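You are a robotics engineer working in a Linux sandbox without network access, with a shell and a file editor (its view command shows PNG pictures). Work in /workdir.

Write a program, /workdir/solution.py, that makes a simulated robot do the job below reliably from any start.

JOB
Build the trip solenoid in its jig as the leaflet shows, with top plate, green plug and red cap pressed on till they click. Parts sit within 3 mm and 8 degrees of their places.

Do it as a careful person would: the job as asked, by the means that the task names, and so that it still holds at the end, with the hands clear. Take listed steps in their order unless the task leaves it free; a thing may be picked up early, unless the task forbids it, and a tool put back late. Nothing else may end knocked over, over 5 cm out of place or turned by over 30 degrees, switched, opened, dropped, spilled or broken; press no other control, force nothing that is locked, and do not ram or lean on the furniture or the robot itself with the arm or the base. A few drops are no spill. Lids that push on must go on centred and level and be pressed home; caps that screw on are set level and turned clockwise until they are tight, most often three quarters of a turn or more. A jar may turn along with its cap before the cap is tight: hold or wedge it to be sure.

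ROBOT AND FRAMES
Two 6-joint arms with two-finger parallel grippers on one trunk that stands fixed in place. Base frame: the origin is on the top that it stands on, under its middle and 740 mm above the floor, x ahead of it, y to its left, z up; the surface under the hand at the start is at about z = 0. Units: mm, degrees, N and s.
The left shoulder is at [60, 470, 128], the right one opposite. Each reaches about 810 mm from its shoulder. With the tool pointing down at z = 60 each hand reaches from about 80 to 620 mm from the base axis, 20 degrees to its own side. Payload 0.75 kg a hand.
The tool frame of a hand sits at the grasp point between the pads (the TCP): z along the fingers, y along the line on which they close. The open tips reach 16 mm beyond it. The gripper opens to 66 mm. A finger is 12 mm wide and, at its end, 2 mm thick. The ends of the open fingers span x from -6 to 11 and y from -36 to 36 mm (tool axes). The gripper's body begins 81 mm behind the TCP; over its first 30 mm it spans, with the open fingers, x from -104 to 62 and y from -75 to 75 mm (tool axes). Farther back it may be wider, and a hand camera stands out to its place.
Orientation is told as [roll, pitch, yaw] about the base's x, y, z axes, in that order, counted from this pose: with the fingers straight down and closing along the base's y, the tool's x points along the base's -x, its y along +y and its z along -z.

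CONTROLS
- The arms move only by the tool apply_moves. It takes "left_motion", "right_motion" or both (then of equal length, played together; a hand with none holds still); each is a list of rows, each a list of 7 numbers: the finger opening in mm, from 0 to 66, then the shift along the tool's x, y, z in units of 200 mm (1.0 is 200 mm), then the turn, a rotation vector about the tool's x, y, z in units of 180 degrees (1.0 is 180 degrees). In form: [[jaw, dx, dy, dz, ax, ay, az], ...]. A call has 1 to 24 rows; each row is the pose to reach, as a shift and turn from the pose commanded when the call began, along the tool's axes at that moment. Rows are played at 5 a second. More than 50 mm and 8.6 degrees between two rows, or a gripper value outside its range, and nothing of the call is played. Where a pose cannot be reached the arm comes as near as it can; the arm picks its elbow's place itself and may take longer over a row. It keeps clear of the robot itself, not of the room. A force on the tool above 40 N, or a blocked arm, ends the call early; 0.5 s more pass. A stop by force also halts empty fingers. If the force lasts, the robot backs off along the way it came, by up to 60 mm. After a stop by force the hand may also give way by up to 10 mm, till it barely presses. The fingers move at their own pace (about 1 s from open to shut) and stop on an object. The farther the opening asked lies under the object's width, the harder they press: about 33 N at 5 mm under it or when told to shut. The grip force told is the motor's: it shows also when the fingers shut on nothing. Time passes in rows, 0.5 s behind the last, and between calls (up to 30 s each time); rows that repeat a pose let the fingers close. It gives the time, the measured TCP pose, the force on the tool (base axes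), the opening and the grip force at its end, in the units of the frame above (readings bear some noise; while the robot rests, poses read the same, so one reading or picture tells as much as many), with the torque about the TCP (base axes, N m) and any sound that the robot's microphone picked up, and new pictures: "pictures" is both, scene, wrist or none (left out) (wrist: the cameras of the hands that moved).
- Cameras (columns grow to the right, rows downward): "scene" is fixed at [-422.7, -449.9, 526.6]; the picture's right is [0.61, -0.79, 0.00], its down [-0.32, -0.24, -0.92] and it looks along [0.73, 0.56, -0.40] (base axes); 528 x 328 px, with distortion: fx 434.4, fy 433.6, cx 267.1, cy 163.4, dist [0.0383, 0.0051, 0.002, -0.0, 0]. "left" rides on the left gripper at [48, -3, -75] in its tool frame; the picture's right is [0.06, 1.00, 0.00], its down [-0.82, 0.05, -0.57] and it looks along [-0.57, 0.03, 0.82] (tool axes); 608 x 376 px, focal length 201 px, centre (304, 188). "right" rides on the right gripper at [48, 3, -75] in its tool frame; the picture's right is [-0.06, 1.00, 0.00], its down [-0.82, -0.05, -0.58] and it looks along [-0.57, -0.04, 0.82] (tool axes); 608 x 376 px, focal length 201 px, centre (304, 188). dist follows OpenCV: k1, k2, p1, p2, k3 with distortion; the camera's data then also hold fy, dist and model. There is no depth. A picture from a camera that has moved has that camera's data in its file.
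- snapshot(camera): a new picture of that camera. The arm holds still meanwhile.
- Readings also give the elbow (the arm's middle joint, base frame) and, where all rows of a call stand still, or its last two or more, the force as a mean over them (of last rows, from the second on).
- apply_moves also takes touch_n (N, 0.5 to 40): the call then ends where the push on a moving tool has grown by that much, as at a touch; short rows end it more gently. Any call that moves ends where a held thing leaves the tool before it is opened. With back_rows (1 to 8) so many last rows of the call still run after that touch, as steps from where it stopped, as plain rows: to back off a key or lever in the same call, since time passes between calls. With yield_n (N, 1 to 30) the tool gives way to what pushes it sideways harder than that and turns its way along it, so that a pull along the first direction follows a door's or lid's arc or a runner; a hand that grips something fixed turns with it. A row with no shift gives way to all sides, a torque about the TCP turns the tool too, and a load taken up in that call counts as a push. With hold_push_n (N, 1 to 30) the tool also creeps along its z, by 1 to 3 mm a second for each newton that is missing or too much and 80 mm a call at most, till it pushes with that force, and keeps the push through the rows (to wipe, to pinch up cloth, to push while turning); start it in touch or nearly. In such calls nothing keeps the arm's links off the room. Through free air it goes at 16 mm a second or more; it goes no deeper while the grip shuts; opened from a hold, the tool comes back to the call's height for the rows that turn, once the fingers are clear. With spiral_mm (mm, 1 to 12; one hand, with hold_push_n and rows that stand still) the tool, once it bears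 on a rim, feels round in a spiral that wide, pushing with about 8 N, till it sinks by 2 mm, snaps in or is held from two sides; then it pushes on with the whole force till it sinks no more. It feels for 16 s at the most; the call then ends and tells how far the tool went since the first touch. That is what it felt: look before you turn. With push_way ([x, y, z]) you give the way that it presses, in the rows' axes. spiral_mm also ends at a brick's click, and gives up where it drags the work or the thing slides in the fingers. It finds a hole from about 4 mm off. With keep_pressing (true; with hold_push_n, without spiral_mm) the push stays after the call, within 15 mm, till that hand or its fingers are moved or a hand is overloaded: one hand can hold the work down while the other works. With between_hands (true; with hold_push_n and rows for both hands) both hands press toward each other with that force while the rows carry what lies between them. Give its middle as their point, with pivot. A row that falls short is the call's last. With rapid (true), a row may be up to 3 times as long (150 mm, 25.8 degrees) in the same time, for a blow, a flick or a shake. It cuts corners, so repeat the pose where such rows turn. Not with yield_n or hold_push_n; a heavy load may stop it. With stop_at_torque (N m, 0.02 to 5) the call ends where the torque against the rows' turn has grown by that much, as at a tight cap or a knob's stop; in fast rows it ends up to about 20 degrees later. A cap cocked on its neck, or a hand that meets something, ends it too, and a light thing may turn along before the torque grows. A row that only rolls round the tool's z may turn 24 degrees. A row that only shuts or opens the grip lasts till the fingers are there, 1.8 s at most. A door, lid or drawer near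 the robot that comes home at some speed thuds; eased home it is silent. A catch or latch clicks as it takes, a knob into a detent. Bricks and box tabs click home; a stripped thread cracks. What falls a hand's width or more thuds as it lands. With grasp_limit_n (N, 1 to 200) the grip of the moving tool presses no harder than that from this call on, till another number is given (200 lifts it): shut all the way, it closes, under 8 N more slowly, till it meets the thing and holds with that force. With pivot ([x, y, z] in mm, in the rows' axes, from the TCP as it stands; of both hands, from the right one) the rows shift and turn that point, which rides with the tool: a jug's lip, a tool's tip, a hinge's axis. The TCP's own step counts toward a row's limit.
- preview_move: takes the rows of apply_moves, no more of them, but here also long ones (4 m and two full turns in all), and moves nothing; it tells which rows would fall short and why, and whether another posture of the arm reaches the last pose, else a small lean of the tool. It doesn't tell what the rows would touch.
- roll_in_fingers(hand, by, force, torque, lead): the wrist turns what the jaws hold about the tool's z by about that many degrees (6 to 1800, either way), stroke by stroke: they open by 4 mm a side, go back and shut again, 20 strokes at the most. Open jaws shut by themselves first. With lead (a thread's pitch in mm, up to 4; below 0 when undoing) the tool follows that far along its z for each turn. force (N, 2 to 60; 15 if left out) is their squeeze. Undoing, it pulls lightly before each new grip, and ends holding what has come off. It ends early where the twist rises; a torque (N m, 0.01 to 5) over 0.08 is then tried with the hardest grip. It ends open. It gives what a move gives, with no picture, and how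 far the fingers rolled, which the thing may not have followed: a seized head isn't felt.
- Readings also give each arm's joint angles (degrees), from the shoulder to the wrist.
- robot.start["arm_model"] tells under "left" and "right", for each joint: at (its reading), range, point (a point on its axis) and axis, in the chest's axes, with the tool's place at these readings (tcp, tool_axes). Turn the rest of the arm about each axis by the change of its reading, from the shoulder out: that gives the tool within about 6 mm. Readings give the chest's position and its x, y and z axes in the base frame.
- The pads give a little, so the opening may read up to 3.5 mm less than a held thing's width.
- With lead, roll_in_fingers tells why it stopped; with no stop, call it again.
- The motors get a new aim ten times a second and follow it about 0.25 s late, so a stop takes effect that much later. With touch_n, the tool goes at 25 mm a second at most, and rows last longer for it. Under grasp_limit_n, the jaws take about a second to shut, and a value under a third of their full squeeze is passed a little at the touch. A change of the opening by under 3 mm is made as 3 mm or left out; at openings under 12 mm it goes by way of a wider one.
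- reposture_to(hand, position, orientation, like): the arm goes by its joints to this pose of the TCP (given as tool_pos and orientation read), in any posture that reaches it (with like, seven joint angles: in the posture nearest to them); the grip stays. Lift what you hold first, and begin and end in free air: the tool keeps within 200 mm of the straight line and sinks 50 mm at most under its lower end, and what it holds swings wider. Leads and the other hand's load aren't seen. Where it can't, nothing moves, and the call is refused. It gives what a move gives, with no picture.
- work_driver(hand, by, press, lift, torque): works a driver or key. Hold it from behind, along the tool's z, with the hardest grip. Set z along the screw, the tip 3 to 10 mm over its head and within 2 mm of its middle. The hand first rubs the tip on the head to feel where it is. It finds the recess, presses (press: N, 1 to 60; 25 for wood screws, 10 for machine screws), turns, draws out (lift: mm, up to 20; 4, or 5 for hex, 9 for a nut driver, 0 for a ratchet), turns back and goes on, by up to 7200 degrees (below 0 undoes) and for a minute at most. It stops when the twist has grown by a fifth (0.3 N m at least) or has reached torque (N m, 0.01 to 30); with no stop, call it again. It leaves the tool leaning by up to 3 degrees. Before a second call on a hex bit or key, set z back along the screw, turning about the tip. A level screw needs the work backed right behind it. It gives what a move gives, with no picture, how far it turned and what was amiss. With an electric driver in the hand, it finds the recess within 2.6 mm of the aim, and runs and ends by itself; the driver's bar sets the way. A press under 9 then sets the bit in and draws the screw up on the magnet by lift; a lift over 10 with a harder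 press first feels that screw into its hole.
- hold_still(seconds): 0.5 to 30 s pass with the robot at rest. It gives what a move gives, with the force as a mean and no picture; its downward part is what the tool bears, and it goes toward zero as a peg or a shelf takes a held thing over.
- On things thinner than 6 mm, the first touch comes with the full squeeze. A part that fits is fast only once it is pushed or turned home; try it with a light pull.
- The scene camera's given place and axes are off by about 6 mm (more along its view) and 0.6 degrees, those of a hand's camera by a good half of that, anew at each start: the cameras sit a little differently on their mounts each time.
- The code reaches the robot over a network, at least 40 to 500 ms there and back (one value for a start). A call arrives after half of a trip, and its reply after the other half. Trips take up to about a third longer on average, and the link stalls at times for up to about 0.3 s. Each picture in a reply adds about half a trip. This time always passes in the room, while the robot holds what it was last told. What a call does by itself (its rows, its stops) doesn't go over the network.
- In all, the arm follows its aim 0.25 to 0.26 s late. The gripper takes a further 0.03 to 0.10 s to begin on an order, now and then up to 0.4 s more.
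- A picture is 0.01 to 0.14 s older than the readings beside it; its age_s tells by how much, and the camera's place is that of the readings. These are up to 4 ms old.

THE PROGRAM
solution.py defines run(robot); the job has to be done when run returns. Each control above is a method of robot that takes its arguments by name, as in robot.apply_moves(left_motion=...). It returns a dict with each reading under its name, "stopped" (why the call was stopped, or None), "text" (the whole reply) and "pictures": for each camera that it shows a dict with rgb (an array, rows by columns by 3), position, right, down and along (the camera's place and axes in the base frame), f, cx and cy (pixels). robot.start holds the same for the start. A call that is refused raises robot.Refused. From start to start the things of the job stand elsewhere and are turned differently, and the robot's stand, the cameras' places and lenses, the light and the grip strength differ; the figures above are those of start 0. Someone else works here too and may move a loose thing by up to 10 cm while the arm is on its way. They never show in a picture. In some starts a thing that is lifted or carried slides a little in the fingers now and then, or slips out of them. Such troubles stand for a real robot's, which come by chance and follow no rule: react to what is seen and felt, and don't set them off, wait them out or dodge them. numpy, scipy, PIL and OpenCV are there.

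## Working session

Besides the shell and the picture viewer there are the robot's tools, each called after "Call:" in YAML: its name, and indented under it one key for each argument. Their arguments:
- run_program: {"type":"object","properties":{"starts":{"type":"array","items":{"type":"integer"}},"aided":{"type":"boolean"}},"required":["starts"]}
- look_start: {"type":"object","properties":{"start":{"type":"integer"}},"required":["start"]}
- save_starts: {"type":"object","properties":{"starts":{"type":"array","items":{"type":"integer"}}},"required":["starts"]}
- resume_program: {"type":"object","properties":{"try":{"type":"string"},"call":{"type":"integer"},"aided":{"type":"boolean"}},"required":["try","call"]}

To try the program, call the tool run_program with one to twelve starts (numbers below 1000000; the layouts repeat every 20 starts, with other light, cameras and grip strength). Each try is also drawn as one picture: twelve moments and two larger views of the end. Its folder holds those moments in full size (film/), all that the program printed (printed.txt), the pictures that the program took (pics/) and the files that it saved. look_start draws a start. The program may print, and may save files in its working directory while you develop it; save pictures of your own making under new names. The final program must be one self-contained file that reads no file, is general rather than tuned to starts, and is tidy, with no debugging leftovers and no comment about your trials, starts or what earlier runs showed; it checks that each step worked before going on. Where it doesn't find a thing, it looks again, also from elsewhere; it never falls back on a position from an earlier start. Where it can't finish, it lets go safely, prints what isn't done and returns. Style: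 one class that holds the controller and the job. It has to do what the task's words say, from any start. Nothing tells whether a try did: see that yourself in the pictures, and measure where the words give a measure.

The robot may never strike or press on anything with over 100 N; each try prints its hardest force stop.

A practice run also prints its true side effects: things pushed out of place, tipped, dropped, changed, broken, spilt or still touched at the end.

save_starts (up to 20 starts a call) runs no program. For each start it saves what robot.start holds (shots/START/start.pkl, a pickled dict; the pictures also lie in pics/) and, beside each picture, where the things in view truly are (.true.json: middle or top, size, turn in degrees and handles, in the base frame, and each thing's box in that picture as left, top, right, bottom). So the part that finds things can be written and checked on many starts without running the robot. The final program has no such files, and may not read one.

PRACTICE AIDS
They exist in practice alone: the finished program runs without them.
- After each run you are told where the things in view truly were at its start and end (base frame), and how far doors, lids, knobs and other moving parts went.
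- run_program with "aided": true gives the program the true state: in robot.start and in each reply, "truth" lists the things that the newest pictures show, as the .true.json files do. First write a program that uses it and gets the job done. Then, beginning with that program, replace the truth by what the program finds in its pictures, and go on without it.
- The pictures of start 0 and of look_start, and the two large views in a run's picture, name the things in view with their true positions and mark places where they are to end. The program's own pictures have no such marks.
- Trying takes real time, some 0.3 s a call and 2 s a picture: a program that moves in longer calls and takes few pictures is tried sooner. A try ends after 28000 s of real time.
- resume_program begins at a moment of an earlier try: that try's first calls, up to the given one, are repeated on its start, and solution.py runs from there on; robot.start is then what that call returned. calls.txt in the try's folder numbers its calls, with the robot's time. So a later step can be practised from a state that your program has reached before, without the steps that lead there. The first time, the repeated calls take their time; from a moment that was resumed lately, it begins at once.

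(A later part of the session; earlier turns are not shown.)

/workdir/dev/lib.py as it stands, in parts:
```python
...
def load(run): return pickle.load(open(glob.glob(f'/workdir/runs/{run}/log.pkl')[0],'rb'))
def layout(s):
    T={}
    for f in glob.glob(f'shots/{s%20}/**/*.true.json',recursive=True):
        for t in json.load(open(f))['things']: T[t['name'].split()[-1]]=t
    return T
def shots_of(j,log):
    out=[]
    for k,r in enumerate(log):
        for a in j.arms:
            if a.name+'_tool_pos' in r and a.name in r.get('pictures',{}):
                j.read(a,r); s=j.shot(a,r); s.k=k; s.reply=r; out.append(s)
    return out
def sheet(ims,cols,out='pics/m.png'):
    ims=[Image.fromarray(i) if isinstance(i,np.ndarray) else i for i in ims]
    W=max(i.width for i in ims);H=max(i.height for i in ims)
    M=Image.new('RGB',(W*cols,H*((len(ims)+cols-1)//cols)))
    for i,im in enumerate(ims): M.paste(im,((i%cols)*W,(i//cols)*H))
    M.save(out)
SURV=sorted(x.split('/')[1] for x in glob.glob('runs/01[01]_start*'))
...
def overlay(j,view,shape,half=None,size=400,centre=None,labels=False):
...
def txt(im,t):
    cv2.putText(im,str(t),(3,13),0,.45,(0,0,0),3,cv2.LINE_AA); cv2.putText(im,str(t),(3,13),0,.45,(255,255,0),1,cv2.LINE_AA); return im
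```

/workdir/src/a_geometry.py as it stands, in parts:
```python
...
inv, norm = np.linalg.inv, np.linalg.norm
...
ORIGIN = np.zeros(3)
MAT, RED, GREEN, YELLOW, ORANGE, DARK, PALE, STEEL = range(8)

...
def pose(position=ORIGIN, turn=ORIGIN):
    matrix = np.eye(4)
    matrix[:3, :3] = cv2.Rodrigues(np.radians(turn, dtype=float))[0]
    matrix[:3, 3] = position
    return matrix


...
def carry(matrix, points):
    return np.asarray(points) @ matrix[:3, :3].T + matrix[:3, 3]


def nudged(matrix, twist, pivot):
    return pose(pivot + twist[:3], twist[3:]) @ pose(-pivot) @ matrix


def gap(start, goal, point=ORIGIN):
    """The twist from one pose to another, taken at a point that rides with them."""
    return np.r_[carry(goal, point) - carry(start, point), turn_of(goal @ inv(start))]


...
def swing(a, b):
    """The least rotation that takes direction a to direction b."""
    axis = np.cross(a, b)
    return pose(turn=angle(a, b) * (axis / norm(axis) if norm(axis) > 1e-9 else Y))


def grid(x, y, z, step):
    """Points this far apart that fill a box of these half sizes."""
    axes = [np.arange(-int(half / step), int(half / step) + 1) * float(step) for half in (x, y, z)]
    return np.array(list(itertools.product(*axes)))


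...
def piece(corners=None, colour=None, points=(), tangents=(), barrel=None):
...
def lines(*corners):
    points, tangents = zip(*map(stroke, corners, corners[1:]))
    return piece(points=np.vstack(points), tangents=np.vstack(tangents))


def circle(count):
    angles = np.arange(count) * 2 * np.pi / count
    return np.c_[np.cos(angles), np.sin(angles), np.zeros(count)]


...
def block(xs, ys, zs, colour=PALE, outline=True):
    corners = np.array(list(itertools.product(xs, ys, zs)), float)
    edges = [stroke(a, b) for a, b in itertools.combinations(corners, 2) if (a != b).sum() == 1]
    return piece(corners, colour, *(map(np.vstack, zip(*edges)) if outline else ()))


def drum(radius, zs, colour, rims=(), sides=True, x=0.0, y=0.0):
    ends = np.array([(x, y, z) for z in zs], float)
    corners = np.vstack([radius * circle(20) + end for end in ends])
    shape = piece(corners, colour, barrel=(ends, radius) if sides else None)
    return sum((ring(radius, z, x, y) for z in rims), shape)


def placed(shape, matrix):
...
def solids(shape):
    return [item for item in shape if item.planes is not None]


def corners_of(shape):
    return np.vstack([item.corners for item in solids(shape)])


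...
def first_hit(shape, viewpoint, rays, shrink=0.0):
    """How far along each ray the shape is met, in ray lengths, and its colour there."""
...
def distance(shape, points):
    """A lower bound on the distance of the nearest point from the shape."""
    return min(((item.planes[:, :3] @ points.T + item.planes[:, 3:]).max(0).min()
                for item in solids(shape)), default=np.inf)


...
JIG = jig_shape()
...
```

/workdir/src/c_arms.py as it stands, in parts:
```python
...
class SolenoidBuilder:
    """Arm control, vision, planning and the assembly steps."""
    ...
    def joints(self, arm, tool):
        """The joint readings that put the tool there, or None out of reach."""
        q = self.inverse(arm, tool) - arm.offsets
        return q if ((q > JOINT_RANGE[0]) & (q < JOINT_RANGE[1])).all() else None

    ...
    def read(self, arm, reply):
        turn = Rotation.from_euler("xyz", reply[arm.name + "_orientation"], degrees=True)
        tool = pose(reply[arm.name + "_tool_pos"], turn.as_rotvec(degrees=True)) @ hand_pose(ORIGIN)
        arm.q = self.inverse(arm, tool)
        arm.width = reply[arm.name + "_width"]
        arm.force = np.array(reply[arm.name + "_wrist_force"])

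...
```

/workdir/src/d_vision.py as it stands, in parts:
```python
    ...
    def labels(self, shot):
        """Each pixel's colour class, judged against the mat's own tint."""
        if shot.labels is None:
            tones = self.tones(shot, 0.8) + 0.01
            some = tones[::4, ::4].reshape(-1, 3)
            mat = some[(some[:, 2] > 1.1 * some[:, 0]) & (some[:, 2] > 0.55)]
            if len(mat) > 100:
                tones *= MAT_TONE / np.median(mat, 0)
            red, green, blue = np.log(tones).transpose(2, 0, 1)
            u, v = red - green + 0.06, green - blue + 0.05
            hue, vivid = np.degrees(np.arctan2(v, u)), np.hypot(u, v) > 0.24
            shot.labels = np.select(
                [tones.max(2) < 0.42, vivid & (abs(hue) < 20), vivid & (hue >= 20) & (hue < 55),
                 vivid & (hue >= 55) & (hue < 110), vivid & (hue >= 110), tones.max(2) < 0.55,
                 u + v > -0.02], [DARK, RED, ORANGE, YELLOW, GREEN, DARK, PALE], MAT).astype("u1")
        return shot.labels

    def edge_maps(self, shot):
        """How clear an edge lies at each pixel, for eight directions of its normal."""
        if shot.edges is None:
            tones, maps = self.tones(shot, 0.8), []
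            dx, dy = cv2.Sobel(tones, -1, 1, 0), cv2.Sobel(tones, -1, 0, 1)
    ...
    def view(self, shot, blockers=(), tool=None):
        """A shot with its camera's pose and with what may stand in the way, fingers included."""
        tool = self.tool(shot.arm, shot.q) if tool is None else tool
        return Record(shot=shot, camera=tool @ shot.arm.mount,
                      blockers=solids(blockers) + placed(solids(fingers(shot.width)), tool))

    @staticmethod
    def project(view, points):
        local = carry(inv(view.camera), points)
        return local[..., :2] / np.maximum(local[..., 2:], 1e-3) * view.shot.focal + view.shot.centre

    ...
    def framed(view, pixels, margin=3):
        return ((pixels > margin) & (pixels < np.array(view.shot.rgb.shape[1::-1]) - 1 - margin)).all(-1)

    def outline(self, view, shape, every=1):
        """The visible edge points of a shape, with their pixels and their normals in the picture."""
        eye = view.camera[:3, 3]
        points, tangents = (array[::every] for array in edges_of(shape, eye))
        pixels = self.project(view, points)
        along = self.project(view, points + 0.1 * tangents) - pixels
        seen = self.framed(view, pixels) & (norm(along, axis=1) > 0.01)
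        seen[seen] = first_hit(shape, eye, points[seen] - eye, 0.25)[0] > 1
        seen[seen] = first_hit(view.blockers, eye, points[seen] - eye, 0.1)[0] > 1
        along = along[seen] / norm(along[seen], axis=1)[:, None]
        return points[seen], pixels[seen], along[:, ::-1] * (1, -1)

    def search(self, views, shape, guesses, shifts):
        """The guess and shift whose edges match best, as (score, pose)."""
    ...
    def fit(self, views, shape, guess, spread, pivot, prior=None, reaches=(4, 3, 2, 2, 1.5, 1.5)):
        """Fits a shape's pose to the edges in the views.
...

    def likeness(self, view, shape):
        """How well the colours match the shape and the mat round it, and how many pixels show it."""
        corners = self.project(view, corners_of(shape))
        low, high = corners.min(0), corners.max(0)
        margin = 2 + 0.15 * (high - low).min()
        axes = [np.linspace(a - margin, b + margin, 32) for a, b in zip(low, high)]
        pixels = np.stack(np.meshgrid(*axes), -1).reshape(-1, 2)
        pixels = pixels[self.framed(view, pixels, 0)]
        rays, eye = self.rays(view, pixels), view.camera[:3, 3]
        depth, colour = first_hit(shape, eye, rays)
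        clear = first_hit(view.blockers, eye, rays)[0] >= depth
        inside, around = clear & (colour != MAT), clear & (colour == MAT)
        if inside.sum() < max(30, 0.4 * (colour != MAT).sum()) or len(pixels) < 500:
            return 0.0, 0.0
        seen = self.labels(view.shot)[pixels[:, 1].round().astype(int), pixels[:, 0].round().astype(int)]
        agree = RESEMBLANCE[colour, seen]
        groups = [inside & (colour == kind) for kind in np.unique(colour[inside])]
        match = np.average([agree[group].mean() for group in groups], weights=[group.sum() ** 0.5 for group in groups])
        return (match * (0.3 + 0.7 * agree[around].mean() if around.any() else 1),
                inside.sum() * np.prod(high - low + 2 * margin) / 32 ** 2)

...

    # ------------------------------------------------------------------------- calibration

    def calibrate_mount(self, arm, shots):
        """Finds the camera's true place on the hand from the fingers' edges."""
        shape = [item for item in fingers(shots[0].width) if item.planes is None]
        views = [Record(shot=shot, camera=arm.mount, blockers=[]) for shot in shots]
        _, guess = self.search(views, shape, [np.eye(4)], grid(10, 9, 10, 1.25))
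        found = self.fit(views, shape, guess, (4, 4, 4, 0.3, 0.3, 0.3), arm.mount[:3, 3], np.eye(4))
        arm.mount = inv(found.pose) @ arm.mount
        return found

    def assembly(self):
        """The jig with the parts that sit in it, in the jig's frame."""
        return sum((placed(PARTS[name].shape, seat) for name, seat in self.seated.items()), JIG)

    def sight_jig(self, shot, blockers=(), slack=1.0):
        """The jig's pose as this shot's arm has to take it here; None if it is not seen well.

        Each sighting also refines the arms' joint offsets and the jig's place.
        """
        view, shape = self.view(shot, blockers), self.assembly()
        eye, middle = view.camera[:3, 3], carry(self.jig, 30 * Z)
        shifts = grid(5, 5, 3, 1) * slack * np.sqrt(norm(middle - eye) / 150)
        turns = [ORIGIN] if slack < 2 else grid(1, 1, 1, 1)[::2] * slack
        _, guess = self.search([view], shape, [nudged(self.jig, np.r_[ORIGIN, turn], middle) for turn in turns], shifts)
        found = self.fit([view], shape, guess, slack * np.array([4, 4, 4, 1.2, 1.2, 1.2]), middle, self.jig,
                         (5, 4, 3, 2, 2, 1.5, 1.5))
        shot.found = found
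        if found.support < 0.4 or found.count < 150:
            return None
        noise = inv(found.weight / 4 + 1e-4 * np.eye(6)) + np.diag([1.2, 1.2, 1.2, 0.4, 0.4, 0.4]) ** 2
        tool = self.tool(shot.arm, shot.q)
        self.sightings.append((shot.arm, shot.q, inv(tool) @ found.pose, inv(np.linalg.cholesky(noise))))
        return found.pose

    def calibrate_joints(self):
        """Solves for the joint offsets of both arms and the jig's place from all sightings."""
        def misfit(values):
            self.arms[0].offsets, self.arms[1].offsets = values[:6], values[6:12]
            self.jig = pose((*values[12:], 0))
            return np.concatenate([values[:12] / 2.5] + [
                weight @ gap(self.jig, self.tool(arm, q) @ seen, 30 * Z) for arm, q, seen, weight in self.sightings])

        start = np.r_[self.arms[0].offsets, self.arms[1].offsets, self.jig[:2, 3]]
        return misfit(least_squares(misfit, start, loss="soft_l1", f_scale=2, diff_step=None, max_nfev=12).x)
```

View /workdir/pics/m.png

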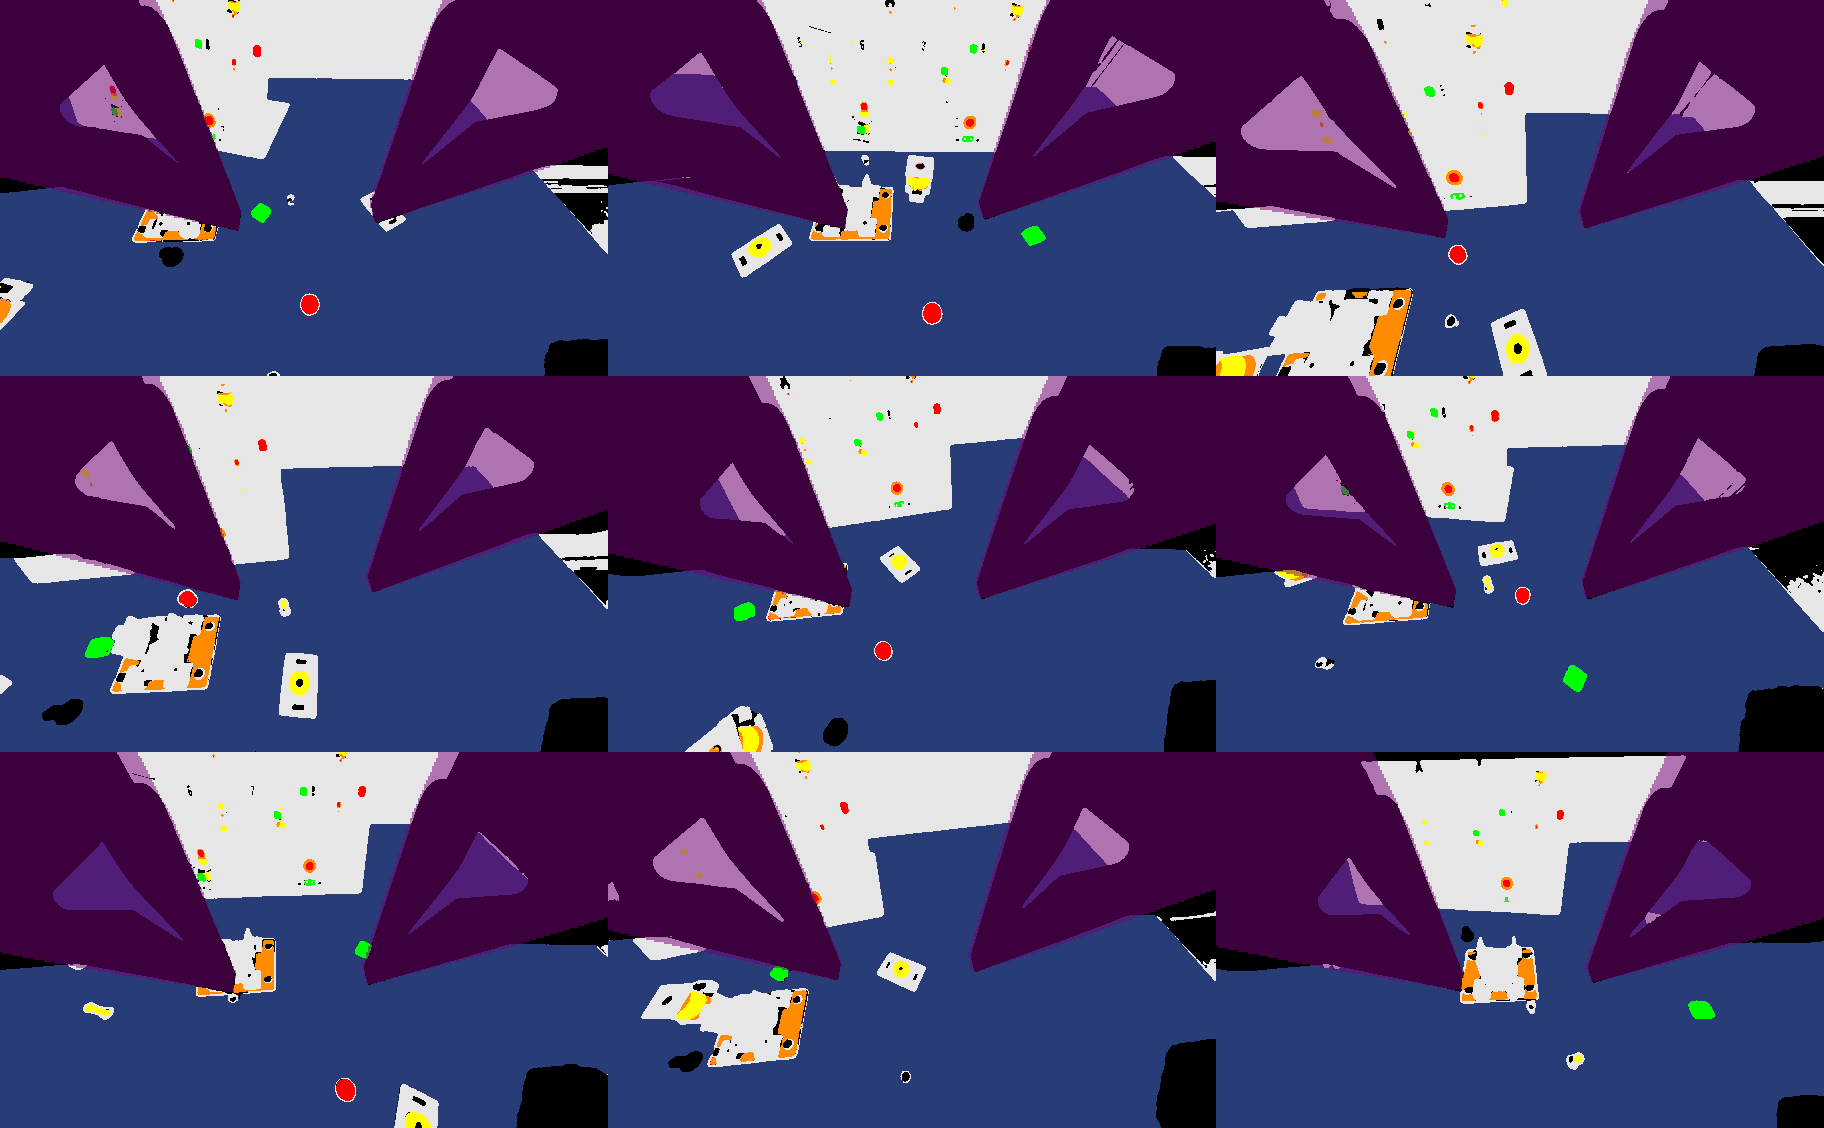

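```bash
cd /workdir; sed -i 's/^MAT, RED, GREEN, YELLOW, ORANGE, DARK, PALE, STEEL = range(8)/MAT, RED, GREEN, YELLOW, ORANGE, DARK, PALE, STEEL, HIDDEN = range(9)/' src/a_geometry.py
cat > src/b_consts.py <<'E'
LEAFLET = piece([(x, y, z) for x, z in ((0, 0), (-4, 6), (128, 268), (140, 268), (200, 0)) for y in (-212, 212)], PALE)
POLE = (drum(50, (0, 75), DARK)
        + piece(np.vstack([42 * circle(12) + 75 * Z, 30 * circle(12) + (-130, 0, 600)]), DARK))


def spot(radius, z, colour, y=0.0):
    """A round hole or mark in a face."""
    return drum(radius, (z - 0.05, z + 0.05), colour, (z,), False, y=y)


def patch(xs, ys, z, colour=DARK):
    """An oblong hole in a face."""
    corners = [(xs[i], ys[k], z) for i, k in ((0, 0), (0, 1), (1, 1), (1, 0), (0, 0))]
    return block(xs, ys, (z - 0.05, z + 0.05), colour, False) + lines(*corners)


# A part's frame has the jig's axes when the part is seated, and its origin in the middle of its foot.
#   key: colours, place in the part and area of the patch that it is found by
#   turns: how many turns about its axis leave it alike (0: round)
#   rests: which of its directions can point down on the table, the usual one first
PARTS = {part.name: part for part in (
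    Record(name="core", seat=pose(12 * Z), turns=0, key=([DARK], 12 * Z, (300, 1400)),
           rests=[-Z, (0.97, 0, 0.24)],
           shape=drum(13, (0, 4), DARK, (0, 4)) + drum(8, (4, 23.5), DARK, (23.5,)) + drum(4, (23.5, 30.5), DARK, (30.5,))),
    Record(name="spring", seat=pose(36 * Z), turns=0, key=([DARK, PALE], 8 * Z, (50, 520)),
           rests=[-Z, X],
           shape=drum(7, (0, 15.7), STEEL, (0.3, 15.7)) + spot(5, 15.7, DARK)),
    Record(name="coil", seat=pose(16 * Z), turns=1, key=([YELLOW, ORANGE, RED], 30 * Z, (100, 2200)),
           rests=[-Z, X, Y, -Y, Z, (-0.93, 0, 0.37)],
           shape=block((-21, 21), (-21, 21), (0, 3)) + block((-21, 21), (-21, 21), (45, 48))
           + drum(19, (3, 15), ORANGE) + drum(19.2, (15, 33), YELLOW, (15, 33)) + drum(19, (33, 45), ORANGE)
           + spot(8.4, 48, ORANGE) + spot(8.4, 0, ORANGE)
           + block((-39, -21), (-12, 12), (0, 16)) + block((-33.5, -27), (-7.75, 7.75), (16, 22), DARK)),
    Record(name="plunger", seat=pose(52 * Z), turns=0, key=([YELLOW], 35 * Z, (40, 600)),
           rests=[-Z, X],
           shape=drum(8, (0, 20), STEEL, (0.3, 20)) + drum(5, (20, 47), YELLOW)
           + drum(4, (47, 48), YELLOW, (48,), False)),
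    Record(name="plate", seat=pose(65 * Z), turns=2, key=([YELLOW], 14 * Z, (200, 1000)),
           rests=[-Z, Z],
           shape=block((-21, 21), (-33, 33), (0, 8)) + drum(12.8, (8, 16), YELLOW, (8, 16)) + spot(5.5, 16, DARK)
           + spot(5.5, 0, DARK) + sum((patch((-7.5, 7.5), ys, z) for ys in ((-27.6, -21.4), (21.4, 27.6)) for z in (0, 8)), [])),
    Record(name="plug", seat=pose((-30.25, 0, 32)), turns=2, key=([GREEN], 11 * Z, (200, 1200)),
           rests=[X, -Z, Z, Y],
           shape=block((-6.5, 6.5), (-11, 11), (0, 22), GREEN) + spot(3.2, 22, PALE, -5) + spot(3.2, 22, PALE, 5)
           + patch((-3.7, 3.7), (-8.2, 8.2), 0)),
    Record(name="cap", seat=pose(91 * Z), turns=0, key=([RED], 10 * Z, (180, 900)),
           rests=[-Z, X, Z],
           shape=drum(10, (0, 16), RED, (0, 16)) + drum(8, (16, 18), RED, (18,), False) + spot(5.4, 0, DARK)))}

OPEN = 66.0
JOINT_RANGE = np.array([[-170, -90, 22, -150, 10, -170], [170, 79, 163, 150, 123, 170]])
FRICTION = np.array([0.13, 0.9, 0.45, 0.14, 0.25, 0.15])

MAT_TONE = np.array([0.645, 0.73, 0.805], "f4")
# Rows: the colour that a surface has. Columns: the class that its pixels may be given.
RESEMBLANCE = np.array([
    [1.0, 0.0, 0.0, 0.0, 0.0, 0.1, 0.3, 0.0, 0.0],
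    [0.0, 1.0, 0.0, 0.0, 0.4, 0.2, 0.1, 0.0, 0.0],
    [0.0, 0.0, 1.0, 0.1, 0.0, 0.3, 0.0, 0.0, 0.0],
    [0.0, 0.0, 0.2, 1.0, 0.6, 0.3, 0.3, 0.0, 0.0],
    [0.0, 0.9, 0.0, 0.6, 1.0, 0.8, 0.2, 0.0, 0.0],
    [0.1, 0.3, 0.3, 0.1, 0.1, 1.0, 0.2, 0.0, 0.0],
    [0.3, 0.0, 0.0, 0.3, 0.2, 0.3, 1.0, 0.0, 0.0],
    [0.6, 0.0, 0.0, 0.2, 0.1, 0.8, 1.0, 0.0, 0.0]], "f4")
E
python - <<'E'
p='/workdir/src/d_vision.py'; s=open(p).read()
s=s.replace('''[DARK, RED, ORANGE, YELLOW, GREEN, DARK, PALE], MAT).astype("u1")
''','''[DARK, RED, ORANGE, YELLOW, GREEN, DARK, PALE], MAT).astype("u1")
            view = self.view(shot)
            for finger in view.fingers:
                hull = cv2.convexHull(self.project(view, finger.corners).round().astype("i4"))
                cv2.fillConvexPoly(shot.labels, hull, HIDDEN)
            shot.labels[[0, -1]] = shot.labels[:, [0, -1]] = HIDDEN
''')
s=s.replace('''        """A shot with its camera's pose and with what may stand in the way, fingers included."""
        tool = self.tool(shot.arm, shot.q) if tool is None else tool
        return Record(shot=shot, camera=tool @ shot.arm.mount,
                      blockers=solids(blockers) + placed(solids(fingers(shot.width)), tool))
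''','''        """A shot with its camera's pose and with what may stand in the way."""
        tool = self.tool(shot.arm, shot.q) if tool is None else tool
        return Record(shot=shot, camera=tool @ shot.arm.mount, blockers=solids(blockers),
                      fingers=placed(solids(fingers(shot.width)), tool))

    def labels_at(self, view, pixels):
        labels, (columns, rows) = self.labels(view.shot), np.moveaxis(pixels.round(), -1, 0)
        return labels[rows.clip(0, len(labels) - 1).astype(int), columns.clip(0, labels.shape[1] - 1).astype(int)]
''')
s=s.replace("first_hit(view.blockers, eye, points[seen] - eye, 0.1)","first_hit(view.blockers + view.fingers, eye, points[seen] - eye, 0.1)")
s=s.replace("camera=arm.mount, blockers=[])","camera=arm.mount, blockers=[], fingers=[])")
i=s.index('    def likeness('); k=s.index('    # ------------------------------------------------------------------------- calibration')
s=s[:i]+'''    def likeness(self, view, shape, slack):
        """Matches a shape's colours, and the mat round it, up to slack mm from where it is put.

        Gives the score from 0 to 1, the best level shift, and the pixels that show the shape.
        """
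        corners, eye = corners_of(shape), view.camera[:3, 3]
        outermost = self.project(view, corners)
        if not self.framed(view, outermost.mean(0), -30) or np.ptp(outermost) > 2000:
            return 0.0, ORIGIN, 0.0
        margin = 2 + 0.15 * np.ptp(outermost, axis=0).min()
        low, high = outermost.min(0) - margin, outermost.max(0) + margin
        pixels = low + (high - low) * (grid(1, 1, 0, 1 / 14)[:, :2] + 1) / 2
        rays = self.rays(view, pixels)
        depth, colour = first_hit(shape, eye, rays)
        clear = first_hit(view.blockers, eye, rays)[0] >= depth
        inside = colour != MAT
        shares = np.bincount(colour)[colour] ** -0.4 * inside
        shifts, middle = grid(1, 1, 0, 1 / 6) * slack, corners.mean(0)
        moves = self.project(view, middle + shifts) - self.project(view, middle)
        seen = self.labels_at(view, pixels + moves[:, None])
        agree, shown = RESEMBLANCE[colour, seen] * clear, (seen != HIDDEN) * clear
        scores = (agree @ shares / np.maximum(shown @ shares, 0.6 * shares.sum() + 1e-9)
                  * ((agree * ~inside).sum(1) + 1) / ((shown * ~inside).sum(1) + 1))
        best = (scores - 0.002 * norm(shifts, axis=1) / (slack + 1)).argmax()
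        return scores[best], shifts[best], (shown[best] & inside).mean() * np.prod(high - low)

    def blobs(self, view, colours, height, join=1):
        """Patches of these colours as (place at that height, area in square mm, area in pixels)."""
        mask = np.isin(self.labels(view.shot), colours).astype("u1")
        mask = cv2.morphologyEx(mask, cv2.MORPH_CLOSE, np.ones((join, join)))
        _, _, stats, middles = cv2.connectedComponentsWithStats(mask)
        eye, rays, pixels = view.camera[:3, 3], self.rays(view, middles[1:]), stats[1:, cv2.CC_STAT_AREA]
        depths = (height - eye[2]) / np.minimum(rays[:, 2], -1e-6)
        areas = pixels * (depths / view.shot.focal) ** 2 / norm(rays, axis=1)
        good = ((pixels >= 10) & (rays[:, 2] < -0.4 * norm(rays, axis=1))
                & (first_hit(view.blockers, eye, rays)[0] > depths))
        return list(zip((eye + depths[:, None] * rays)[good], areas[good], pixels[good]))

'''+s[k:]
i=s.index('    def sight_jig('); k=s.index('    def calibrate_joints')
s=s[:i]+'''    def sight_jig(self, shot, blockers=(), guess=None, slack=1.0):
        """The jig's pose as this shot's arm has to take it here; None if it is not seen well.

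        Each sighting is kept for the calibration of the joints.
        """
        view, shape = self.view(shot, blockers), self.assembly()
        prior = guess = self.jig if guess is None else guess
        middle, turns = carry(guess, 30 * Z), [ORIGIN]
        depth = swing(Z, view.camera[:3, 3] - middle)
        shifts = carry(depth, grid(5, 5, 3, 1) * (1, 1, 2 * slack)) * norm(view.camera[:3, 3] - middle) / 140
        if slack > 1:
            guess = pose(self.likeness(view, placed(shape, guess), 6 * slack)[1]) @ guess
            turns = grid(1, 1, 1, 1)[::2] * 0.7 * slack
        _, guess = self.search([view], shape, [nudged(guess, np.r_[ORIGIN, turn], middle) for turn in turns], shifts)
        found = self.fit([view], shape, guess, slack * np.array([5, 5, 5, 1.2, 1.2, 1.2]), middle, prior,
                         (4, 3, 3, 2, 2, 1.5, 1.5))
        shot.found = found
        if found.support < 0.5 or found.count < 300:
            return None
        noise = inv(found.weight / 10 + 1e-4 * np.eye(6)) + np.diag([1.2, 1.2, 1.2, 0.4, 0.4, 0.4]) ** 2
        tool = self.tool(shot.arm, shot.q)
        self.sightings.append((shot.arm, shot.q, inv(tool) @ found.pose, inv(np.linalg.cholesky(noise))))
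        return found.pose

'''+s[k:]
open(p,'w').write(s)
E
cat > src/e_find.py <<'E'

    # ---------------------------------------------------------------------- finding things

    def find_jig(self, arm, shots):
        """Finds the jig by its orange plate and calibrates this arm on it."""
        tries = [(pixels, place, shot) for shot in shots
                 for place, area, pixels in self.blobs(self.view(shot), [ORANGE], 8, 31) if area > 2000]
        guesses = []
        for _, place, shot in tries:
            guess = pose(place * (1, 1, 0))
            score, shift, shown = self.likeness(self.view(shot), placed(JIG, guess), 48)
            guesses.append((score, pose(shift) @ guess, shot))
        for _, guess, first in sorted(guesses, key=lambda item: -item[0])[:4]:
            if self.sight_jig(first, guess=guess, slack=5) is not None:
                break
        else:
            return False
        self.jig = guess if self.jig is None else self.jig
        self.calibrate_joints()
        for shot in sorted(shots, key=lambda other: abs(other.q - first.q).sum())[1:]:
            if self.likeness(self.view(shot), placed(JIG, self.jig), 18)[0] > 0.5:
                if self.sight_jig(shot, slack=2) is not None:
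                    self.calibrate_joints()
        return True

    def find_leaflet(self, shots):
        """Finds the leaflet's foot as the oblong where the mat is never seen."""
        cells = grid(300, 600, 0, 4) + 500 * X
        seen = np.array([self.labels_at(view, self.project(view, cells)) for view in map(self.view, shots)])
        free = np.where((seen == MAT).any(0), 1, np.where((seen == PALE).any(0), -1, 0))
        free = free.reshape(151, 301).astype("f4")
        best = (0.0, None)
        for yaw in range(-36, 37, 2):
            x, y, _ = carry(pose(turn=-yaw * Z), grid(200, 260, 0, 4)).T
            inner = (x > 0) & (x < 70) & (abs(y) < 210)
            outer = (x > -24) & (x < 70) & (abs(y) < 250) & ~inner
            kernel = outer / outer.sum() - inner / inner.sum()
            scores = cv2.filter2D(free, -1, kernel.reshape(101, 131), borderType=cv2.BORDER_CONSTANT)
            if scores.max() > best[0]:
                best = (scores.max(), pose(cells[scores.argmax()], yaw * Z))
        self.leaflet = best[1] if best[0] > 1 else None
        return best[0]

    def fixtures(self):
        shape = POLE + sum((drum(125, (0, 110), DARK, x=arm.shoulder[0], y=arm.shoulder[1]) for arm in self.arms), [])
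        if self.jig is not None:
            shape = shape + placed(solids(self.assembly()), self.jig)
        return shape if self.leaflet is None else shape + placed(LEAFLET, self.leaflet)

    def scenery(self, but=None):
        """All that is known to stand on the table."""
        return sum((placed(solids(PARTS[name].shape), where) for name, where in self.loose.items() if name != but),
                   self.fixtures())

    @staticmethod
    def resting(part, down, step=15):
        """The poses at the origin in which a part rests with this direction of its own down."""
        turn = swing(down, -Z)
        turn[2, 3] = -carry(turn, corners_of(part.shape))[:, 2].min()
        span = 360 if abs(down[2]) < 1 else 360 / part.turns if part.turns else 1
        return [pose(turn=yaw * Z) @ turn for yaw in np.arange(0, span, step)]

    def candidates(self, part, views, rests):
        """Where the part may lie, as (score, pose), the likeliest first."""
        colours, key, (least, most) = part.key
        seeds = [(pixels, place, view) for view in views
                 for place, area, pixels in self.blobs(view, colours, min(key[2], 20), 3) if least < area < most]
        found, tried = [], []
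        for _, place, view in sorted(seeds, key=lambda seed: norm(seed[1] - seed[2].camera[:3, 3])):
            if sum(norm(place - other) < 20 for other in tried) > 1 or distance(view.blockers, place[None]) < 3:
                continue
            tried.append(place)
            eye, best = view.camera[:3, 3], (0.0, None)
            for start in (start for down in rests for start in self.resting(part, down)):
                mark = carry(start, key)
                guess = pose(eye + (place - eye) * (mark[2] - eye[2]) / (place[2] - eye[2]) - mark) @ start
                score, shift, _ = self.likeness(view, placed(solids(part.shape), guess), 0.4 * np.sqrt(most))
                best = max(best, (score, pose(shift) @ guess), key=lambda item: item[0])
            if best[0] > 0.45:
                shape = placed(solids(part.shape), best[1])
                scores, _, shown = zip(*(self.likeness(other, shape, 12) for other in views))
                found.append((np.dot(scores, shown) / (sum(shown) + 30), best[1]))
        return sorted(found, key=lambda item: -item[0])
E
cat >> dev/lib.py <<'E'
def surveyed(run,use=range(9),verbose=False):
    log=load(run); j=SolenoidBuilder(Record(start=log[0])); S=shots_of(j,log)[2:]
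    S=[s for i,s in enumerate(S) if i%8 in use]
    for a in j.arms:
        sh=[s for s in S if s.arm is a]; j.calibrate_mount(a,sh[:3]); ok=j.find_jig(a,sh)
        if verbose: print('  ',ok,a.offsets,[(round(s.found.support,2),s.found.count) for s in sh if hasattr(s,'found')])
    return j,S,log
E
cat > dev/v2.py <<'E'
exec(open('/workdir/dev/lib.py').read())
for run in SURV:
    t=time.time(); j,S,log=surveyed(run,verbose=True); T=layout(int(run.split('start')[1]))
    T.update({t['name'].split()[-1]:t for r in log for t in r.get('truth',[])})
    t1=time.time(); sc=j.find_leaflet(S); L=T['leaflet']; yaw=L['yaw']+90
    print(run,'jig err',j.jig[:2,3]-np.array(T['yoke']['centre'][:2])-[8,0],'leaflet',round(sc,2),gap(pose(L['centre'],yaw*Z)@pose((-96,0,-133)),j.leaflet)[[0,1,5]],round(t1-t,1),round(time.time()-t1,1))
    o=[];t1=time.time()
    for name in('coil','plate','plug','cap','core','plunger','spring'):
        part=PARTS[name]; sc=j.scenery(name); c=j.candidates(part,[j.view(s,sc) for s in S],part.rests[:1])
        if not c: o.append(name+' NONE'); continue
        j.loose[name]=c[0][1]; cen=carry(c[0][1],(corners_of(part.shape).max(0)+corners_of(part.shape).min(0))/2)
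        e=norm(cen[:2]-T[name]['centre'][:2]); other=[x[0] for x in c if norm(x[1][:2,3]-c[0][1][:2,3])>35]
        o.append(f"{name} {c[0][0]:.2f}/{other[0] if other else 0:.2f} e{e:.0f}")
    print('    ',' | '.join(o),round(time.time()-t1,1))
E
python dev/v2.py
```

```text
   True [ 0.88 -0.12  0.28 -2.32 -0.88 -1.15] [(np.float64(0.77), 947), (np.float64(0.8), 1201), (np.float64(0.8), 1414), (np.float64(0.79), 1187), (np.float64(0.77), 1371), (np.float64(0.77), 1292), (np.float64(0.79), 1136)]
   True [-0.39  0.02  0.81 -0.56  0.72 -1.29] [(np.float64(0.78), 615), (np.float64(0.84), 1280), (np.float64(0.82), 568), (np.float64(0.84), 1267), (np.float64(0.82), 1016)]
010_start0 jig err [ 0.28 -1.35] leaflet 1.88 [ 0.73 -1.85  1.  ] 4.2 0.2
     coil 0.80/0.53 e3 | plate 0.82/0.00 e3 | plug 0.76/0.00 e2 | cap 0.84/0.00 e1 | core 0.86/0.58 e3 | plunger 0.65/0.57 e239 | spring 0.64/0.61 e2 7.6
   True [-0.53  0.17  0.2   2.1   0.99 -3.72] [(np.float64(0.79), 1292), (np.float64(0.82), 755), (np.float64(0.74), 1281), (np.float64(0.78), 1138)]
   True [ 0.48 -0.14  0.57 -1.43  0.74 -2.21] [(np.float64(0.83), 806), (np.float64(0.85), 1106), (np.float64(0.84), 1408), (np.float64(0.81), 1176), (np.float64(0.8), 1270), (np.float64(0.8), 1379), (np.float64(0.8), 1112)]
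011_start21 jig err [-3.99 -0.27] leaflet 2.0 [-4.  0.  0.] 3.8 0.2
     coil 0.81/0.57 e3 | plate 0.80/0.35 e3 | plug 0.83/0.00 e3 | cap 0.85/0.00 e5 | core 0.72/0.26 e6 | plunger 0.69/0.60 e3 | spring 0.71/0.67 e233 7.2
   True [ 0.33 -0.4   0.46 -1.01  0.22 -0.48] [(np.float64(0.8), 1273), (np.float64(0.74), 590), (np.float64(0.78), 1354), (np.float64(0.82), 1257), (np.float64(0.8), 1295), (np.float64(0.83), 1426)]
   True [-0.15 -0.51  0.74 -1.21  1.29 -2.11] [(np.float64(0.81), 980), (np.float64(0.79), 1033), (np.float64(0.79), 701), (np.float64(0.84), 1350)]
011_start22 jig err [-3.09 -1.4 ] leaflet 1.92 [-3.37 -1.63 -1.  ] 3.5 0.3
     coil 0.75/0.54 e6 | plate 0.87/0.00 e3 | plug 0.80/0.00 e2 | cap 0.81/0.00 e5 | core 0.88/0.52 e3 | plunger 0.65/0.57 e4 | spring 0.73/0.58 e4 5.4
   True [ 0.29 -0.06  0.34 -0.68  0.6  -1.78] [(np.float64(0.75), 1094), (np.float64(0.78), 1169), (np.float64(0.71), 742), (np.float64(0.8), 1504), (np.float64(0.74), 1018), (np.float64(0.73), 1383), (np.float64(0.82), 1208)]
   True [-0.51 -0.7   0.97  1.41  0.06 -1.44] [(np.float64(0.69), 647), (np.float64(0.71), 446), (np.float64(0.71), 636), (np.float64(0.77), 1355), (np.float64(0.75), 668), (np.float64(0.77), 1042), (np.float64(0.79), 1180)]
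011_start24 jig err [-3.52 -1.04] leaflet 1.94 [-2.23 -1.3   0.  ] 4.2 0.2
     coil 0.74/0.53 e1 | plate 0.83/0.00 e4 | plug 0.79/0.00 e4 | cap 0.75/0.00 e3 | core 0.88/0.63 e4 | plunger 0.73/0.56 e1 | spring 0.59/0.54 e4 6.1
   True [ 0.6  -0.7   0.9  -2.63  1.31  0.58] [(np.float64(0.81), 751), (np.float64(0.81), 1179), (np.float64(0.8), 1399), (np.float64(0.79), 1054), (np.float64(0.75), 1367), (np.float64(0.78), 1331), (np.float64(0.78), 1068)]
   True [-0.15 -1.74  2.17  2.53 -2.48  1.18] [(np.float64(0.76), 1153), (np.float64(0.78), 796), (np.float64(0.81), 1297), (np.float64(0.8), 1287), (np.float64(0.77), 1085)]
011_start27 jig err [-2.31 -1.1 ] leaflet 1.94 [ 0.63  0.37 -1.  ] 4.1 0.2
     coil 0.79/0.53 e5 | plate 0.76/0.00 e2 | plug 0.76/0.00 e3 | cap 0.80/0.00 e2 | core 0.78/0.27 e2 | plunger 0.68/0.62 e2 | spring 0.67/0.47 e4 7.9
   True [-0.14 -0.35  0.34  0.43  3.36 -1.41] [(np.float64(0.8), 810), (np.float64(0.84), 811), (np.float64(0.81), 1399), (np.float64(0.79), 1014), (np.float64(0.78), 976), (np.float64(0.78), 1396), (np.float64(0.78), 1084)]
   True [-0.38 -0.91  1.31  1.45  1.4   1.09] [(np.float64(0.71), 745), (np.float64(0.84), 1281), (np.float64(0.84), 610), (np.float64(0.82), 1273), (np.float64(0.83), 987)]
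011_start29 jig err [-10.5   -0.21] leaflet 1.94 [-8.46  0.33  0.  ] 3.9 0.3
     coil 0.81/0.53 e13 | plate 0.81/0.00 e13 | plug 0.83/0.00 e10 | cap 0.85/0.00 e10 | core 0.83/0.37 e11 | plunger 0.72/0.68 e10 | spring 0.57/0.48 e11 6.2
   True [-0.44 -0.41  0.61  0.55 -2.55 -0.24] [(np.float64(0.73), 781), (np.float64(0.83), 667), (np.float64(0.84), 1301), (np.float64(0.83), 1288), (np.float64(0.82), 1084)]
   True [-0.82 -0.19  0.16  1.02  1.99  1.17] [(np.float64(0.81), 734), (np.float64(0.85), 1105), (np.float64(0.8), 1393), (np.float64(0.8), 1025), (np.float64(0.77), 1243), (np.float64(0.78), 1374), (np.float64(0.81), 997)]
011_start32 jig err [-2.71  0.4 ] leaflet 1.96 [-2.01 -0.68  1.  ] 3.8 0.2
     coil 0.81/0.52 e6 | plate 0.73/0.00 e2 | plug 0.83/0.00 e3 | cap 0.86/0.00 e4 | core 0.85/0.64 e2 | plunger 0.75/0.68 e3 | spring 0.70/0.52 e161 6.1
   True [ 0.61 -0.09 -0.23 -1.52 -0.88 -2.28] [(np.float64(0.8), 978), (np.float64(0.8), 1273), (np.float64(0.77), 929), (np.float64(0.8), 1538), (np.float64(0.81), 1368), (np.float64(0.82), 1551), (np.float64(0.81), 1273)]
   True [-1.42 -1.29  0.83  5.08 -1.52  0.32] [(np.float64(0.66), 842), (np.float64(0.69), 471), (np.float64(0.71), 649), (np.float64(0.72), 1301), (np.float64(0.69), 639), (np.float64(0.7), 1302), (np.float64(0.74), 1179)]
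011_start33 jig err [4.72 0.88] leaflet 1.93 [7.47 1.03 0.  ] 4.4 0.2
     coil 0.81/0.58 e6 | plate 0.80/0.00 e6 | plug 0.77/0.00 e6 | cap 0.81/0.00 e4 | core 0.79/0.44 e5 | plunger 0.63/0.60 e360 | spring 0.73/0.51 e6 6.7
   True [-0.72 -0.58  0.69  1.64  0.84 -1.01] [(np.float64(0.82), 1238), (np.float64(0.8), 844), (np.float64(0.76), 1217), (np.float64(0.78), 1173)]
   True [ 0.75  0.05  0.43 -2.23 -0.56  0.14] [(np.float64(0.68), 750), (np.float64(0.75), 1217), (np.float64(0.76), 1455), (np.float64(0.73), 1551), (np.float64(0.7), 1544), (np.float64(0.75), 1324), (np.float64(0.7), 1263)]
011_start34 jig err [-0.64  0.03] leaflet 1.91 [ 1.28 -0.7   1.  ] 3.7 0.2
     coil 0.81/0.56 e3 | plate 0.79/0.00 e1 | plug 0.80/0.00 e1 | cap 0.79/0.00 e1 | core 0.79/0.43 e2 | plunger 0.72/0.66 e289 | spring 0.54/0.51 e83 5.8
   True [-0.13 -0.35  0.65  0.48 -0.09  0.57] [(np.float64(0.8), 893), (np.float64(0.79), 1215), (np.float64(0.79), 1111), (np.float64(0.76), 484), (np.float64(0.84), 1331), (np.float64(0.86), 1252)]
   True [ 0.6  -0.51  0.8  -0.55 -2.76  1.63] [(np.float64(0.7), 644), (np.float64(0.64), 926), (np.float64(0.7), 397), (np.float64(0.7), 1301), (np.float64(0.69), 1130), (np.float64(0.64), 493), (np.float64(0.68), 1331), (np.float64(0.74), 1242)]
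011_start35 jig err [2.84 1.22] leaflet 1.92 [2.07 1.36 0.  ] 4.3 0.3
     coil 0.85/0.54 e1 | plate 0.85/0.00 e4 | plug 0.80/0.00 e3 | cap 0.82/0.00 e4 | core 0.89/0.68 e3 | plunger 0.68/0.56 e6 | spring 0.65/0.58 e3 6.3
   True [-0.52  0.13  0.12  2.06  0.85 -0.48] [(np.float64(0.76), 608), (np.float64(0.83), 1214), (np.float64(0.81), 1496), (np.float64(0.79), 1541), (np.float64(0.8), 1550), (np.float64(0.78), 1292), (np.float64(0.76), 1218)]
   True [-0.17 -0.17  0.3  -0.4   1.64  0.54] [(np.float64(0.82), 1233), (np.float64(0.81), 588), (np.float64(0.78), 1215), (np.float64(0.79), 1183)]
011_start36 jig err [-2.7   0.36] leaflet 1.91 [-2.13  0.98 -1.  ] 3.7 0.2
     coil 0.84/0.53 e2 | plate 0.80/0.00 e3 | plug 0.81/0.00 e2 | cap 0.76/0.00 e4 | core 0.90/0.37 e2 | plunger 0.67/0.61 e3 | spring 0.65/0.61 e3 6.5
   True [ 0.08  0.2  -0.35  0.17 -0.39  1.83] [(np.float64(0.78), 770), (np.float64(0.71), 1149), (np.float64(0.63), 709), (np.float64(0.75), 1504), (np.float64(0.71), 1131), (np.float64(0.66), 1462), (np.float64(0.73), 1215)]
   True [-1.02  0.29  0.12  1.97 -0.15 -0.71] [(np.float64(0.72), 484), (np.float64(0.72), 399), (np.float64(0.74), 544), (np.float64(0.83), 1360), (np.float64(0.85), 1312), (np.float64(0.89), 1181)]
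011_start37 jig err [2.45 1.05] leaflet 1.92 [ 3.81  2.93 -1.  ] 3.9 0.3
     coil 0.79/0.53 e3 | plate 0.85/0.00 e3 | plug 0.69/0.00 e2 | cap 0.76/0.00 e4 | core 0.85/0.62 e4 | plunger 0.68/0.51 e6 | spring 0.76/0.66 e4 6.9
   True [ 1.06 -0.57  0.31 -3.78 -0.87  4.64] [(np.float64(0.72), 898), (np.float64(0.72), 479), (np.float64(0.77), 717), (np.float64(0.78), 1303), (np.float64(0.77), 1303), (np.float64(0.82), 1179)]
   True [-0.26 -0.53  0.72  0.23  0.26 -0.58] [(np.float64(0.77), 754), (np.float64(0.76), 1274), (np.float64(0.75), 789), (np.float64(0.8), 1558), (np.float64(0.77), 1383), (np.float64(0.74), 1538), (np.float64(0.81), 1270)]
011_start39 jig err [-2.09 -1.11] leaflet 1.92 [-0.72 -3.3  -1.  ] 4.0 0.2
     coil 0.85/0.53 e3 | plate 0.78/0.00 e1 | plug 0.85/0.00 e3 | cap 0.82/0.00 e3 | core 0.71/0.66 e1 | plunger 0.66/0.58 e3 | spring 0.74/0.56 e1 7.1
```

```bash
cd /workdir; cat > dev/mk_surv.py <<'E'
exec(open('/workdir/dev/lib.py').read())
out={}
for run in SURV:
    j,S,log=surveyed(run); j.find_leaflet(S); T=layout(int(run.split('start')[1]))
    for s in S: s.edges=s.labels=None; s.reply=None
    out[run]=(j.arms,j.jig,j.leaflet,S,T,log[0])
pickle.dump(out,open('dev/surv.pkl','wb'))
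E
python dev/mk_surv.py; cat >> dev/lib.py <<'E'
def surveys():
    for run,(arms,jig,leaf,S,T,st) in pickle.load(open('dev/surv.pkl','rb')).items():
        j=SolenoidBuilder(Record(start=st)); j.arms,j.jig,j.leaflet=arms,jig,leaf; yield run,j,S,T
E
cat > dev/v3.py <<'E'
exec(open('/workdir/dev/lib.py').read())
ims=[]
for run,j,S,T in surveys():
    o=[];t1=time.time()
    for name in('coil','plate','plug','cap','core','plunger','spring'):
        part=PARTS[name]; sc=j.scenery(name); V=[j.view(s,sc) for s in S]; c=j.candidates(part,V,part.rests[:1])
        if not c: o.append(name+' NONE'); continue
        good=[x for x in c if norm(x[1][:2,3]-T[name]['centre'][:2])<25]; bad=[x for x in c if norm(x[1][:2,3]-T[name]['centre'][:2])>=25]
        j.loose[name]=(good or c)[0][1]
        o.append(f"{name} {good[0][0] if good else 0:.2f}/{bad[0][0] if bad else 0:.2f}")
        if name in sys.argv[1:] and bad and (not good or good[0][0]<bad[0][0]+.1):
          for x in good[:1]+bad[:1]:
            sh=placed(part.shape,x[1]); v=max(V,key=lambda v:np.prod(j.likeness(v,sh,6)[::2]))
            ims+=[txt(overlay(j,v,sh,30,180,labels=l),f'{run[-2:]} {name} {x[0]:.2f}') for l in(0,1)]
    print(run,' | '.join(o),round(time.time()-t1,1))
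if ims: sheet(ims[:48],8)
E
python dev/v3.py plunger spring core
```

```text
Traceback (most recent call last):
  File "/workdir/dev/v3.py", line 14, in <module>
    ims+=[txt(overlay(j,v,sh,30,180,labels=l),f'{run[-2:]} {name} {x[0]:.2f}') for l in(0,1)]
              ~~~~~~~^^^^^^^^^^^^^^^^^^^^^^^^
  File "<string>", line 34, in overlay
IndexError: index 8 is out of bounds for axis 0 with size 7
```

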